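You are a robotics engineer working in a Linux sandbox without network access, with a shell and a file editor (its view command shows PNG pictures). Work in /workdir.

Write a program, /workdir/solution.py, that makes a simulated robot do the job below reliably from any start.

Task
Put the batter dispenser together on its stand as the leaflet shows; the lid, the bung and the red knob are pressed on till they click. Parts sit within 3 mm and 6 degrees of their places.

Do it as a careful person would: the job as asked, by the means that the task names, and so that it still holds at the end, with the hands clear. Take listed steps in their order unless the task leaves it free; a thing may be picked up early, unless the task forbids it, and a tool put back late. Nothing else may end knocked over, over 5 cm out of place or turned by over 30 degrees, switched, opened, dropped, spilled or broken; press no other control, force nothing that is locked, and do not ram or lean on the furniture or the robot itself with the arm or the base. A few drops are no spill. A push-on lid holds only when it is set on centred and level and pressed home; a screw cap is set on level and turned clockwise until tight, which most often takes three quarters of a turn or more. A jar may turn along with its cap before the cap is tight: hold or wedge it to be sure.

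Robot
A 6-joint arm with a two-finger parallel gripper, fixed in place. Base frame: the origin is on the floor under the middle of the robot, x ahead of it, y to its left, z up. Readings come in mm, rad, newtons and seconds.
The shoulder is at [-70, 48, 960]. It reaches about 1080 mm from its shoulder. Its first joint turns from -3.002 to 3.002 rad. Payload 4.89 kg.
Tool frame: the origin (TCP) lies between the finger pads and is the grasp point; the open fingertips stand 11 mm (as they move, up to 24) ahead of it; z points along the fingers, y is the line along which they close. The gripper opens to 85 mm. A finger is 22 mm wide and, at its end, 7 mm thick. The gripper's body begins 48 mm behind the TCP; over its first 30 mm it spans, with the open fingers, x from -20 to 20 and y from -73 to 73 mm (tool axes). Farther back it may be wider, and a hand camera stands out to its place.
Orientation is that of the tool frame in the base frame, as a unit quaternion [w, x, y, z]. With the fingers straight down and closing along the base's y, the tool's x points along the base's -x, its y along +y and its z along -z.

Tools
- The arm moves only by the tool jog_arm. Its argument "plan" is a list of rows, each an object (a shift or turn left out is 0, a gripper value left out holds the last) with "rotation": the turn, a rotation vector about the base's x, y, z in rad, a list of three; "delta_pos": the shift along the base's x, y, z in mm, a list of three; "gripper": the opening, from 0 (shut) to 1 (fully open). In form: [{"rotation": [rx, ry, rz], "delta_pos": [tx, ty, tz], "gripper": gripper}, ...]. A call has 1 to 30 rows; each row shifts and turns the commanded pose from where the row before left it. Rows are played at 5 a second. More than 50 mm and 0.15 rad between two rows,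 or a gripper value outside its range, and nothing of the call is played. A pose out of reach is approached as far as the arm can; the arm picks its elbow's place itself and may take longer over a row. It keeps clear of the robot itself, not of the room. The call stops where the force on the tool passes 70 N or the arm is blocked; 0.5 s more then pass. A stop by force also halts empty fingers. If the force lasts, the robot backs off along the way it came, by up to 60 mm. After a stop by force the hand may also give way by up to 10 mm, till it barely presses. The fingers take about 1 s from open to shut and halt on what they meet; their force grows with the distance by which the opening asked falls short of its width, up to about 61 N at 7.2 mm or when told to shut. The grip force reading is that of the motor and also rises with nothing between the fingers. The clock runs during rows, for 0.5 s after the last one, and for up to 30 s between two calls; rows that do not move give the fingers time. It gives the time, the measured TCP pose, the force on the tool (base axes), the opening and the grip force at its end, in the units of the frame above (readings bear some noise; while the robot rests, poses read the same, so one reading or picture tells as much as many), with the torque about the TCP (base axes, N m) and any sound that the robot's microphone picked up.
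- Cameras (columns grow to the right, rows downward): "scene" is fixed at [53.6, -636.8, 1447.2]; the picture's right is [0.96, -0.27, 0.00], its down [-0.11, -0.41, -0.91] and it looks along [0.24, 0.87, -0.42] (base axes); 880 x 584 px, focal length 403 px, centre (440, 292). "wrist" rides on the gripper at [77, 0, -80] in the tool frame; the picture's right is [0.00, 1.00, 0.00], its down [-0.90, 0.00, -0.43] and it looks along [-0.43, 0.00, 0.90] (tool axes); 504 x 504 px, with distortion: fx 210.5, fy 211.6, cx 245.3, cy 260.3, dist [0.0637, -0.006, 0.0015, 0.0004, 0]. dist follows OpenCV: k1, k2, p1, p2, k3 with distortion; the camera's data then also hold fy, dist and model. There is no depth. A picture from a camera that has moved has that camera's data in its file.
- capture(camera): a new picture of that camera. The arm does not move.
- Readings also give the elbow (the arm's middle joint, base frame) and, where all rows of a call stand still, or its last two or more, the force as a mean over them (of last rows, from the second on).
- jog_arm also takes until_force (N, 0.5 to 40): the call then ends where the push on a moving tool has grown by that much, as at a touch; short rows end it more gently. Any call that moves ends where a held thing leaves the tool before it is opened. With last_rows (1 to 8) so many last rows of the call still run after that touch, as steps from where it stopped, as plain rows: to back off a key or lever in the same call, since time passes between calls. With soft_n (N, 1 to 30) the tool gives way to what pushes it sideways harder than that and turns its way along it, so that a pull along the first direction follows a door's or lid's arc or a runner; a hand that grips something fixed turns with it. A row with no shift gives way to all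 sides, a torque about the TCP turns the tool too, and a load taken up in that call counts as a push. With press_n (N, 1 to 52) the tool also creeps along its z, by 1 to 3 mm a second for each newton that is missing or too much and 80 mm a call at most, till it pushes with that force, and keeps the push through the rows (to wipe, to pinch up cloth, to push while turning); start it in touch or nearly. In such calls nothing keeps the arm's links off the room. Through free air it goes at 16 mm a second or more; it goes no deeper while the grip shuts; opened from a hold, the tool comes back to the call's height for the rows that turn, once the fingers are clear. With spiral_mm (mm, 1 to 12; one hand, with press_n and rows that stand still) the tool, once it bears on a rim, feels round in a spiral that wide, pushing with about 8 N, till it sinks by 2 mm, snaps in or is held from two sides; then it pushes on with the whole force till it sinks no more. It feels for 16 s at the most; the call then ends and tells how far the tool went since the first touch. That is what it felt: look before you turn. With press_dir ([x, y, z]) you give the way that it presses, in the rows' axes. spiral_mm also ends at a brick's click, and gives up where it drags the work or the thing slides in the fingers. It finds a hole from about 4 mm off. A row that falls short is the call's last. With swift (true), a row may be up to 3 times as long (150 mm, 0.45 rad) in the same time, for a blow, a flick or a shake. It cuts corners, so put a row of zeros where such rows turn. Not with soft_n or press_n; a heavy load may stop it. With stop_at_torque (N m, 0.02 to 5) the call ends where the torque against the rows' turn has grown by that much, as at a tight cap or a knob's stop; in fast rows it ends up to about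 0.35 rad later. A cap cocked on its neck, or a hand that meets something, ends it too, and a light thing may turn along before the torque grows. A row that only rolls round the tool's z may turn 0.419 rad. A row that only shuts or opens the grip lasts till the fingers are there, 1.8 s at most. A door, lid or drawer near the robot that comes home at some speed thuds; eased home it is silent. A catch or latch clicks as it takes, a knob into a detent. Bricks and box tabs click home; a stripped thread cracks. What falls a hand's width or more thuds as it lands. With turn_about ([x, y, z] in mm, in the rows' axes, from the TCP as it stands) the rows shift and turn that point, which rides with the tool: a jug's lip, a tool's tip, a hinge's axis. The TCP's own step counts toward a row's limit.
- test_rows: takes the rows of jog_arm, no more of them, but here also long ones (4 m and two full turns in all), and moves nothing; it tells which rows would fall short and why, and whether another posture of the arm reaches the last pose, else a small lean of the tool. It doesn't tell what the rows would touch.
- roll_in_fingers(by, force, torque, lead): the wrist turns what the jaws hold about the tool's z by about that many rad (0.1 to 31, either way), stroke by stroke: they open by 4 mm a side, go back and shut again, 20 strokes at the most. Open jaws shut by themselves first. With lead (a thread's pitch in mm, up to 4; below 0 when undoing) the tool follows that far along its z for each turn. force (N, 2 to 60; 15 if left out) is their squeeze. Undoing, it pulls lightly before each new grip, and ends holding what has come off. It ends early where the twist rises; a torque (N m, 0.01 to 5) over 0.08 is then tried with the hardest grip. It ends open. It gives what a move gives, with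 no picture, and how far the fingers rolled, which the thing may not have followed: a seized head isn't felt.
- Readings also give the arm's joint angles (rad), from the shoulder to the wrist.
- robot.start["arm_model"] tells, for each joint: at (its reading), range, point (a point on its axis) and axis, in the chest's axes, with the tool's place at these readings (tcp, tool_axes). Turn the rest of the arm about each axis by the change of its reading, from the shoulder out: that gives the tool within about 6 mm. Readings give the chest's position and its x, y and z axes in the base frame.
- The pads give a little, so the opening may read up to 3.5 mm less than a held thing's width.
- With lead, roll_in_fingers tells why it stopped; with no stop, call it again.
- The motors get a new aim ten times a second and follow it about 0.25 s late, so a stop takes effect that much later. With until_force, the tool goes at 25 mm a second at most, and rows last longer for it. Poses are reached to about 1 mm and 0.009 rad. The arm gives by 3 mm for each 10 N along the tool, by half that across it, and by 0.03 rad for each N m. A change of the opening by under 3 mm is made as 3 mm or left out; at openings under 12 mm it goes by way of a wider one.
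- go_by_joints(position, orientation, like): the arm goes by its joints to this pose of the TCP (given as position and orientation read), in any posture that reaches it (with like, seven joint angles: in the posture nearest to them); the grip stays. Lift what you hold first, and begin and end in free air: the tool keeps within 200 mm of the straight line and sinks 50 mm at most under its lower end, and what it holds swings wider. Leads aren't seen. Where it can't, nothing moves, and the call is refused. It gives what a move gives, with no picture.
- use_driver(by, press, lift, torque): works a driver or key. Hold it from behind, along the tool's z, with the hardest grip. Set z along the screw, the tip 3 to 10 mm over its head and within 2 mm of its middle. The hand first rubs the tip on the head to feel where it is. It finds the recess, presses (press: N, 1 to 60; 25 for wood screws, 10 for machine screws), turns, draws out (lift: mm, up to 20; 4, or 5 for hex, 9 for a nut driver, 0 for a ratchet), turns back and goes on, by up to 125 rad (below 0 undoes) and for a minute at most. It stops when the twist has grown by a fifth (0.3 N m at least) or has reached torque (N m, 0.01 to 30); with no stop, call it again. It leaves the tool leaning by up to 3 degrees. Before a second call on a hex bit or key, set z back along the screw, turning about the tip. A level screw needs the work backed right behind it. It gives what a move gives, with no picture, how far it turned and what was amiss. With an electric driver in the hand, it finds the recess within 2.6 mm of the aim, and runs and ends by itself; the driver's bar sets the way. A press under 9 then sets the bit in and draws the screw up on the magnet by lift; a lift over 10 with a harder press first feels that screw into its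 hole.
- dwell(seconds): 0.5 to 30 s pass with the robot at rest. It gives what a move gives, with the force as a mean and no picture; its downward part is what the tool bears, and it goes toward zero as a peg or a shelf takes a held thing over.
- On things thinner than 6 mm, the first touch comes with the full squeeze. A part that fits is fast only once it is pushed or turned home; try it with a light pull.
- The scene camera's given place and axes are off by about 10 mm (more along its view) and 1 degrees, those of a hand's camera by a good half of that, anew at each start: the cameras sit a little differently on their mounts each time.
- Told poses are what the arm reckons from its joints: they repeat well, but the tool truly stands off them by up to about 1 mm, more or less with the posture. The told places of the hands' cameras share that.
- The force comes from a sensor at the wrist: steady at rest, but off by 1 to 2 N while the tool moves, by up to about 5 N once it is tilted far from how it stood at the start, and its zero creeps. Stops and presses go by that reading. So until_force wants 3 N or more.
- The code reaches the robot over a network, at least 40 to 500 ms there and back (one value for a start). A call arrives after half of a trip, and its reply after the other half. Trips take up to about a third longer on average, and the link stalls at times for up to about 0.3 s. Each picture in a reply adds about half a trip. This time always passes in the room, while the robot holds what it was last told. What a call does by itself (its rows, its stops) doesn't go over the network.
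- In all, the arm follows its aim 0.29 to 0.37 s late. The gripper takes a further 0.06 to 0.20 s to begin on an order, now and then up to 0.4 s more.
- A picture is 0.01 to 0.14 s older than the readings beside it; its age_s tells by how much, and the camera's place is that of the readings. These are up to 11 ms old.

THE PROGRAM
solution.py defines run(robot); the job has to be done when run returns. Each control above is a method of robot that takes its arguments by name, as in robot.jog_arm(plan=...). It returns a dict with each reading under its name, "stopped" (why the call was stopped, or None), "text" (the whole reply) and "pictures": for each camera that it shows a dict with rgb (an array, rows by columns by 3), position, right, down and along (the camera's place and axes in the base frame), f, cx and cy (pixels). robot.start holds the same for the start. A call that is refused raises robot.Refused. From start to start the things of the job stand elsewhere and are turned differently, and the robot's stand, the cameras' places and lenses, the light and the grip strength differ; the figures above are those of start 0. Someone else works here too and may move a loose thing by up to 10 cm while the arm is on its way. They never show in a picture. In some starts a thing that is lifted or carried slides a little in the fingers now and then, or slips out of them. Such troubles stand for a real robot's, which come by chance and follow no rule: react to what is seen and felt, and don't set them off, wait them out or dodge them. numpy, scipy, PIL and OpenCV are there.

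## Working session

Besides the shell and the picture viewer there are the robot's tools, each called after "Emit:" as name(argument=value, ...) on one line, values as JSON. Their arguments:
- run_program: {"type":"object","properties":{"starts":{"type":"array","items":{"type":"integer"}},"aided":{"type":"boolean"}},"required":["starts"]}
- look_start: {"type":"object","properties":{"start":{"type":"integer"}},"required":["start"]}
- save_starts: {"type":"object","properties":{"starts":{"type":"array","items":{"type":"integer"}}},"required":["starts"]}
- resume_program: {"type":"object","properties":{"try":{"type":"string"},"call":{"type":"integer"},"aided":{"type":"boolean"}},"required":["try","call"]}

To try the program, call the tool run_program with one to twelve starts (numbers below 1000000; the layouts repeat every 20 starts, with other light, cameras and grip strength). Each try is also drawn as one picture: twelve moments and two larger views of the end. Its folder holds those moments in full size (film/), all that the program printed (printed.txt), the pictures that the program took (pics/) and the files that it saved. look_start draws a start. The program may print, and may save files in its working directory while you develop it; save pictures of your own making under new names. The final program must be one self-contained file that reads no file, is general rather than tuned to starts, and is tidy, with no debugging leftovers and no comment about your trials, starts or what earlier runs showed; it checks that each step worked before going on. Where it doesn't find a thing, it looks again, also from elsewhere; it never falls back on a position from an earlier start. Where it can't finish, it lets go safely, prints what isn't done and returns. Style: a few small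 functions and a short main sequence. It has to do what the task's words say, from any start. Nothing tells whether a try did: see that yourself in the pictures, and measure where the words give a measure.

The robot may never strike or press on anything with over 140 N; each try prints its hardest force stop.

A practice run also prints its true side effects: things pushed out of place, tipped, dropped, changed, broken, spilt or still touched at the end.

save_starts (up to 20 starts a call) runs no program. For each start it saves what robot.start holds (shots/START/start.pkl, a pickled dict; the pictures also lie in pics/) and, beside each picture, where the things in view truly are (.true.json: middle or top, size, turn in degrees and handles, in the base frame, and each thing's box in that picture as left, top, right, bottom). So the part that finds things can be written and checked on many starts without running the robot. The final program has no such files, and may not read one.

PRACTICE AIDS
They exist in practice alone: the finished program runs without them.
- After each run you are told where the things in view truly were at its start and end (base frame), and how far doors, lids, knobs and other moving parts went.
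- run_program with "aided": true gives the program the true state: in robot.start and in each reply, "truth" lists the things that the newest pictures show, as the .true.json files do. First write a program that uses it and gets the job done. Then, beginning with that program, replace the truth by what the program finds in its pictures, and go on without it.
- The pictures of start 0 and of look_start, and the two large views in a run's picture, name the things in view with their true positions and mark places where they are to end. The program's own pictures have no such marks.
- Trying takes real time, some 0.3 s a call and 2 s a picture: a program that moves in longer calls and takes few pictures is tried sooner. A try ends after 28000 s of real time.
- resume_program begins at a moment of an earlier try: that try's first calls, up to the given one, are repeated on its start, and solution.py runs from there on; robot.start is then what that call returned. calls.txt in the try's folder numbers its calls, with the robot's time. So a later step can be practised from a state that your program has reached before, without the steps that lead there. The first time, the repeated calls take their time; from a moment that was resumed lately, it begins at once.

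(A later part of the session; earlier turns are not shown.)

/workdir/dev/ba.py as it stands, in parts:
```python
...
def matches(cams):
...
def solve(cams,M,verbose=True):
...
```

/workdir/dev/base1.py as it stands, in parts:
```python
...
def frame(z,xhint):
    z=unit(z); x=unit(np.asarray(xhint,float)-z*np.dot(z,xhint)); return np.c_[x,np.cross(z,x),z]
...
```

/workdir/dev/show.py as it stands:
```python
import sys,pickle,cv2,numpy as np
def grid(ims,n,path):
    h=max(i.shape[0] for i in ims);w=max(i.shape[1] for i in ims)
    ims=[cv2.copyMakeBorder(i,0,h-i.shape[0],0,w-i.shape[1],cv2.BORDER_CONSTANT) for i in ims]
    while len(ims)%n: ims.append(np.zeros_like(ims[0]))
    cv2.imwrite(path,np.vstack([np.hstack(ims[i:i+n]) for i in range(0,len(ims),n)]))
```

Emit:
run_program(starts=[30,31,32,33,34,35,36,37,38,39], aided=true)

```text
start 30: the program ran to its end; ended at 18 s after 13 calls; force stops 0; side effects: none; picture: runs/011_start30/film.png
truly, at the start (base frame, mm): dispenser stand middle [429.0, 625.0, 815.0], turned -41.0 degrees; batter hopper middle [151.0, 748.0, 808.0], turned 168.0 degrees; valve rod middle [261.0, 679.0, 834.0], turned -43.0 degrees; valve spring middle [625.0, 561.0, 764.0], turned -60.0 degrees; lifting bar middle [264.0, 897.0, 750.0], turned -139.0 degrees; hopper lid middle [669.0, 373.0, 758.0], turned 104.0 degrees; filler bung middle [515.0, 380.0, 755.0], turned 171.0 degrees; red rod knob middle [513.0, 578.0, 749.0], turned 92.0 degrees; grey prep board middle [573.0, 431.0, 749.0], turned -45.0 degrees; grey prep board middle [275.0, 768.0, 789.0], turned -43.0 degrees
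truly, at the end (base frame, mm): dispenser stand middle [429.0, 625.0, 815.0], turned -41.0 degrees; batter hopper middle [151.0, 748.0, 808.0], turned 168.0 degrees; valve rod middle [261.0, 679.0, 834.0], turned -43.0 degrees; valve spring middle [625.0, 561.0, 764.0], turned -60.0 degrees; lifting bar middle [264.0, 897.0, 750.0], turned -139.0 degrees; filler bung middle [515.0, 380.0, 755.0], turned 171.0 degrees; red rod knob middle [513.0, 578.0, 749.0], turned 92.0 degrees; grey prep board middle [275.0, 768.0, 789.0], turned -43.0 degrees

start 31: the program ran to its end; ended at 18 s after 13 calls; force stops 0; side effects: none; picture: runs/011_start31/film.png
truly, at the start (base frame, mm): dispenser stand middle [513.0, 486.0, 815.0], turned -130.0 degrees; batter hopper middle [330.0, 637.0, 814.0], turned -39.0 degrees; valve rod middle [295.0, 505.0, 834.0], turned -39.0 degrees; valve spring middle [588.0, 337.0, 764.0], turned 123.0 degrees; lifting bar middle [178.0, 560.0, 750.0], turned -76.0 degrees; hopper lid middle [720.0, 234.0, 759.0], turned -47.0 degrees; filler bung middle [656.0, 299.0, 755.0], turned 105.0 degrees; red rod knob middle [622.0, 375.0, 756.0], turned 116.0 degrees; grey prep board middle [303.0, 595.0, 789.0], turned -39.0 degrees
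truly, at the end (base frame, mm): dispenser stand middle [513.0, 486.0, 815.0], turned -130.0 degrees; batter hopper middle [330.0, 637.0, 814.0], turned -39.0 degrees; valve rod middle [295.0, 505.0, 834.0], turned -39.0 degrees; valve spring middle [588.0, 337.0, 764.0], turned 123.0 degrees; lifting bar middle [178.0, 560.0, 750.0], turned -76.0 degrees; hopper lid middle [720.0, 234.0, 759.0], turned -47.0 degrees; filler bung middle [656.0, 299.0, 755.0], turned 105.0 degrees; red rod knob middle [622.0, 375.0, 756.0], turned 116.0 degrees; grey prep board middle [303.0, 595.0, 789.0], turned -39.0 degrees; pump collar middle [139.0, 936.0, 744.0], turned -45.0 degrees

start 32: the program ran to its end; ended at 20 s after 13 calls; force stops 0; side effects: none; picture: runs/011_start32/film.png
truly, at the start (base frame, mm): dispenser stand middle [489.0, 679.0, 815.0], turned -47.0 degrees; batter hopper middle [333.0, 814.0, 814.0], turned -46.0 degrees; valve rod middle [282.0, 688.0, 834.0], turned -46.0 degrees; valve spring middle [480.0, 464.0, 764.0], turned 124.0 degrees; lifting bar middle [224.0, 658.0, 748.0], turned 163.0 degrees; hopper lid middle [617.0, 530.0, 759.0], turned -25.0 degrees; filler bung middle [642.0, 397.0, 755.0], turned -116.0 degrees; red rod knob middle [541.0, 357.0, 756.0], turned 65.0 degrees
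truly, at the end (base frame, mm): dispenser stand middle [489.0, 679.0, 815.0], turned -47.0 degrees; batter hopper middle [333.0, 814.0, 814.0], turned -46.0 degrees; valve rod middle [282.0, 688.0, 834.0], turned -46.0 degrees; valve spring middle [480.0, 464.0, 764.0], turned 124.0 degrees; lifting bar middle [224.0, 658.0, 748.0], turned 163.0 degrees; hopper lid middle [617.0, 530.0, 759.0], turned -25.0 degrees; grey prep board middle [301.0, 776.0, 789.0], turned -46.0 degrees

start 33: the program ran to its end; ended at 16 s after 13 calls; force stops 0; side effects: none; picture: runs/011_start33/film.png
truly, at the start (base frame, mm): dispenser stand middle [499.0, 621.0, 815.0], turned -46.0 degrees; batter hopper middle [348.0, 782.0, 814.0], turned -41.0 degrees; valve rod middle [307.0, 652.0, 834.0], turned -41.0 degrees; valve spring middle [538.0, 465.0, 764.0], turned -54.0 degrees; lifting bar middle [249.0, 683.0, 750.0], turned 14.0 degrees; hopper lid middle [725.0, 442.0, 759.0], turned -51.0 degrees; filler bung middle [579.0, 386.0, 755.0], turned -49.0 degrees; red rod knob middle [714.0, 277.0, 749.0], turned -178.0 degrees; grey prep board middle [641.0, 441.0, 749.0], turned -43.0 degrees
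truly, at the end (base frame, mm): dispenser stand middle [499.0, 621.0, 815.0], turned -46.0 degrees; batter hopper middle [348.0, 782.0, 814.0], turned -41.0 degrees; valve rod middle [307.0, 652.0, 834.0], turned -41.0 degrees; valve spring middle [538.0, 465.0, 764.0], turned -54.0 degrees; lifting bar middle [249.0, 683.0, 750.0], turned 14.0 degrees; hopper lid middle [725.0, 442.0, 759.0], turned -51.0 degrees; filler bung middle [579.0, 386.0, 755.0], turned -49.0 degrees; red rod knob middle [714.0, 277.0, 749.0], turned -178.0 degrees; grey prep board middle [319.0, 741.0, 789.0], turned -41.0 degrees

start 34: the program ran to its end; ended at 20 s after 13 calls; force stops 0; side effects: none; picture: runs/011_start34/film.png
truly, at the start (base frame, mm): dispenser stand middle [528.0, 435.0, 815.0], turned -51.0 degrees; batter hopper middle [392.0, 612.0, 814.0], turned -45.0 degrees; valve rod middle [343.0, 484.0, 834.0], turned -45.0 degrees; valve spring middle [678.0, 167.0, 764.0], turned -106.0 degrees; lifting bar middle [414.0, 489.0, 750.0], turned 60.0 degrees; hopper lid middle [798.0, 246.0, 759.0], turned -97.0 degrees; filler bung middle [559.0, 246.0, 755.0], turned 111.0 degrees; red rod knob middle [559.0, 288.0, 748.0], turned 155.0 degrees; grey prep board middle [361.0, 573.0, 789.0], turned -45.0 degrees; leaflet middle [707.0, 661.0, 868.0], turned -37.0 degrees
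truly, at the end (base frame, mm): dispenser stand middle [528.0, 435.0, 815.0], turned -51.0 degrees; batter hopper middle [392.0, 612.0, 814.0], turned -45.0 degrees; valve rod middle [343.0, 484.0, 834.0], turned -45.0 degrees; valve spring middle [678.0, 167.0, 764.0], turned -106.0 degrees; lifting bar middle [414.0, 489.0, 750.0], turned 60.0 degrees; hopper lid middle [798.0, 246.0, 759.0], turned -97.0 degrees; filler bung middle [559.0, 246.0, 755.0], turned 111.0 degrees; red rod knob middle [559.0, 288.0, 748.0], turned 155.0 degrees; grey prep board middle [361.0, 573.0, 789.0], turned -45.0 degrees; pump collar middle [174.0, 901.0, 744.0], turned -45.0 degrees

start 35: the program ran to its end; ended at 16 s after 13 calls; force stops 0; side effects: none; picture: runs/011_start35/film.png
truly, at the start (base frame, mm): dispenser stand middle [506.0, 629.0, 815.0], turned -50.0 degrees; batter hopper middle [328.0, 797.0, 814.0], turned -33.0 degrees; valve rod middle [306.0, 663.0, 834.0], turned -33.0 degrees; valve spring middle [596.0, 318.0, 764.0], turned -32.0 degrees; lifting bar middle [196.0, 696.0, 750.0], turned 57.0 degrees; hopper lid middle [665.0, 493.0, 759.0], turned 126.0 degrees; filler bung middle [744.0, 391.0, 755.0], turned -177.0 degrees; red rod knob middle [479.0, 311.0, 749.0], turned 116.0 degrees; grey prep board middle [644.0, 429.0, 749.0], turned -44.0 degrees
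truly, at the end (base frame, mm): dispenser stand middle [506.0, 629.0, 815.0], turned -50.0 degrees; batter hopper middle [328.0, 797.0, 814.0], turned -33.0 degrees; valve rod middle [306.0, 663.0, 834.0], turned -33.0 degrees; valve spring middle [596.0, 318.0, 764.0], turned -32.0 degrees; lifting bar middle [196.0, 696.0, 750.0], turned 57.0 degrees; hopper lid middle [665.0, 493.0, 759.0], turned 126.0 degrees; filler bung middle [744.0, 391.0, 755.0], turned -177.0 degrees; red rod knob middle [479.0, 311.0, 749.0], turned 116.0 degrees; grey prep board middle [305.0, 753.0, 789.0], turned -33.0 degrees

start 36: the program ran to its end; ended at 22 s after 13 calls; force stops 0; side effects: none; picture: runs/011_start36/film.png
truly, at the start (base frame, mm): dispenser stand middle [513.0, 558.0, 815.0], turned -46.0 degrees; batter hopper middle [344.0, 692.0, 814.0], turned -48.0 degrees; valve rod middle [288.0, 567.0, 834.0], turned -48.0 degrees; valve spring middle [505.0, 321.0, 764.0], turned -99.0 degrees; lifting bar middle [234.0, 640.0, 750.0], turned 22.0 degrees; hopper lid middle [665.0, 454.0, 759.0], turned -79.0 degrees; filler bung middle [671.0, 230.0, 748.0], turned -169.0 degrees; red rod knob middle [573.0, 339.0, 756.0], turned -36.0 degrees
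truly, at the end (base frame, mm): dispenser stand middle [513.0, 558.0, 815.0], turned -46.0 degrees; batter hopper middle [344.0, 692.0, 814.0], turned -48.0 degrees; valve rod middle [288.0, 567.0, 834.0], turned -48.0 degrees; valve spring middle [505.0, 321.0, 764.0], turned -99.0 degrees; lifting bar middle [234.0, 640.0, 750.0], turned 22.0 degrees; hopper lid middle [665.0, 454.0, 759.0], turned -79.0 degrees; filler bung middle [671.0, 230.0, 748.0], turned -169.0 degrees; red rod knob middle [573.0, 339.0, 756.0], turned -36.0 degrees; grey prep board middle [310.0, 655.0, 789.0], turned -48.0 degrees

start 37: the program ran to its end; ended at 16 s after 13 calls; force stops 0; side effects: none; picture: runs/011_start37/film.png
truly, at the start (base frame, mm): dispenser stand middle [405.0, 569.0, 815.0], turned -41.0 degrees; batter hopper middle [274.0, 754.0, 814.0], turned -46.0 degrees; valve rod middle [222.0, 628.0, 834.0], turned -46.0 degrees; valve spring middle [394.0, 380.0, 764.0], turned -45.0 degrees; lifting bar middle [101.0, 680.0, 750.0], turned -18.0 degrees; hopper lid middle [535.0, 473.0, 759.0], turned 50.0 degrees; filler bung middle [650.0, 320.0, 747.0], turned 41.0 degrees; red rod knob middle [373.0, 305.0, 749.0], turned 111.0 degrees; grey prep board middle [537.0, 396.0, 749.0], turned -45.0 degrees
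truly, at the end (base frame, mm): dispenser stand middle [405.0, 569.0, 815.0], turned -41.0 degrees; batter hopper middle [274.0, 754.0, 814.0], turned -46.0 degrees; valve rod middle [222.0, 628.0, 834.0], turned -46.0 degrees; valve spring middle [394.0, 380.0, 764.0], turned -45.0 degrees; lifting bar middle [101.0, 680.0, 750.0], turned -18.0 degrees; hopper lid middle [535.0, 473.0, 759.0], turned 50.0 degrees; filler bung middle [650.0, 320.0, 747.0], turned 41.0 degrees; red rod knob middle [373.0, 305.0, 749.0], turned 111.0 degrees; grey prep board middle [242.0, 715.0, 789.0], turned -46.0 degrees

start 38: the program ran to its end; ended at 16 s after 13 calls; force stops 0; side effects: none; picture: runs/011_start38/film.png
truly, at the start (base frame, mm): dispenser stand middle [576.0, 534.0, 815.0], turned -143.0 degrees; batter hopper middle [425.0, 720.0, 814.0], turned -44.0 degrees; valve rod middle [378.0, 592.0, 834.0], turned -44.0 degrees; valve spring middle [738.0, 272.0, 764.0], turned 23.0 degrees; lifting bar middle [252.0, 680.0, 750.0], turned 160.0 degrees; hopper lid middle [732.0, 426.0, 759.0], turned 114.0 degrees; filler bung middle [631.0, 291.0, 755.0], turned -63.0 degrees; red rod knob middle [829.0, 351.0, 756.0], turned -129.0 degrees; grey prep board middle [714.0, 361.0, 749.0], turned -45.0 degrees
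truly, at the end (base frame, mm): dispenser stand middle [576.0, 534.0, 815.0], turned -143.0 degrees; batter hopper middle [425.0, 720.0, 814.0], turned -44.0 degrees; valve rod middle [378.0, 592.0, 834.0], turned -44.0 degrees; valve spring middle [738.0, 272.0, 764.0], turned 23.0 degrees; lifting bar middle [252.0, 680.0, 750.0], turned 160.0 degrees; hopper lid middle [732.0, 426.0, 759.0], turned 114.0 degrees; filler bung middle [631.0, 291.0, 755.0], turned -63.0 degrees; red rod knob middle [829.0, 351.0, 756.0], turned -129.0 degrees; grey prep board middle [394.0, 680.0, 789.0], turned -44.0 degrees

start 39: the program ran to its end; ended at 17 s after 13 calls; force stops 0; side effects: none; picture: runs/011_start39/film.png
truly, at the start (base frame, mm): dispenser stand middle [638.0, 592.0, 815.0], turned -47.0 degrees; batter hopper middle [482.0, 752.0, 814.0], turned -48.0 degrees; valve rod middle [426.0, 628.0, 834.0], turned -48.0 degrees; valve spring middle [792.0, 254.0, 743.0], turned -127.0 degrees; lifting bar middle [339.0, 667.0, 750.0], turned -12.0 degrees; hopper lid middle [831.0, 357.0, 759.0], turned 117.0 degrees; filler bung middle [622.0, 346.0, 755.0], turned -11.0 degrees; red rod knob middle [687.0, 294.0, 756.0], turned -101.0 degrees
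truly, at the end (base frame, mm): dispenser stand middle [638.0, 592.0, 815.0], turned -47.0 degrees; batter hopper middle [482.0, 752.0, 814.0], turned -48.0 degrees; valve rod middle [426.0, 628.0, 834.0], turned -48.0 degrees; lifting bar middle [339.0, 667.0, 750.0], turned -12.0 degrees; grey prep board middle [448.0, 715.0, 789.0], turned -48.0 degrees
```

```bash
cd /workdir
cat > tmp/e.py <<'E'
import sys,glob;sys.path.insert(0,'dev')
from vis0 import *
for s in range(20,40):
    sh=pickle.load(open(glob.glob(f'runs/01[01]_start{s}/shots.pkl')[0],'rb'))
    cams=[x[2]['pictures']['wrist'] for x in sh]
    print(s,len(cams),end=' ');solve(cams,matches(cams))
ims=[]
for s,ks in [(30,(1,2,4,5)),(22,(0,1,2,3)),(28,(0,1,2,3))]:
    sh=pickle.load(open(glob.glob(f'runs/01[01]_start{s}/shots.pkl')[0],'rb'))
    ims+=[sh[k][2]['pictures']['wrist']['rgb'][:420,:,::-1] for k in ks]
grid(ims,4,'tmp/z.png')
E
python3 tmp/e.py
```

```text
20 6 842 194 0.263 tool dp [-4.47 -5.49  1.46] rot deg [0.267 0.451 0.442]
21 6 854 168 0.381 tool dp [ 0.44 -1.2  -1.4 ] rot deg [-0.802  0.246 -0.272]
22 6 848 203 0.188 tool dp [ 6.15 -2.07 -7.43] rot deg [ 0.177 -0.384 -0.288]
23 6 557 145 0.271 tool dp [-1.68 -1.76  0.56] rot deg [-0.684  0.049 -0.116]
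24 6 682 131 0.265 tool dp [-0.64  5.36  0.49] rot deg [-0.593  0.749  0.003]
25 6 791 258 0.19 tool dp [0.48 1.33 6.08] rot deg [ 0.022  0.492 -0.247]
26 6 683 127 0.208 tool dp [ -0.5   -2.48 -12.29] rot deg [-0.009  0.527 -0.138]
27 6 682 162 0.395 tool dp [ -4.88  -1.07 -10.02] rot deg [ 0.394 -0.134 -0.449]
28 6 996 205 0.229 tool dp [-7.26 -0.74  7.7 ] rot deg [ 0.556 -0.764 -0.121]
29 6 677 171 0.186 tool dp [-7.54  1.99 -2.33] rot deg [-0.085  0.567 -0.242]
30 6 701 161 0.187 tool dp [ 1.61 -3.26 -1.91] rot deg [0.311 0.448 0.136]
31 6 859 194 0.219 tool dp [ 0.46  0.71 -3.82] rot deg [-0.759  0.447 -0.048]
32 6 671 157 0.215 tool dp [-2.43  0.42  3.66] rot deg [ 0.147 -0.252  0.419]
33 6 775 177 0.227 tool dp [-0.08 -0.35 -4.98] rot deg [-0.281 -0.189 -0.696]
34 6 1124 248 0.28 tool dp [  2.96   2.04 -16.73] rot deg [-0.12  -0.772 -0.111]
35 6 878 154 0.359 tool dp [-5.33 -0.98  6.26] rot deg [-0.302 -0.063  0.537]
36 6 915 177 0.208 tool dp [-1.94  3.05 -3.69] rot deg [-0.362  0.303  0.039]
37 6 821 195 0.186 tool dp [ 3.84 -1.33 -0.6 ] rot deg [-0.27   0.616 -0.168]
38 6 532 161 0.229 tool dp [-4.14  0.97  8.81] rot deg [0.041 0.568 0.529]
39 6 929 221 0.307 tool dp [-1.01  5.29 -5.88] rot deg [ 0.334 -0.091 -0.238]
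```

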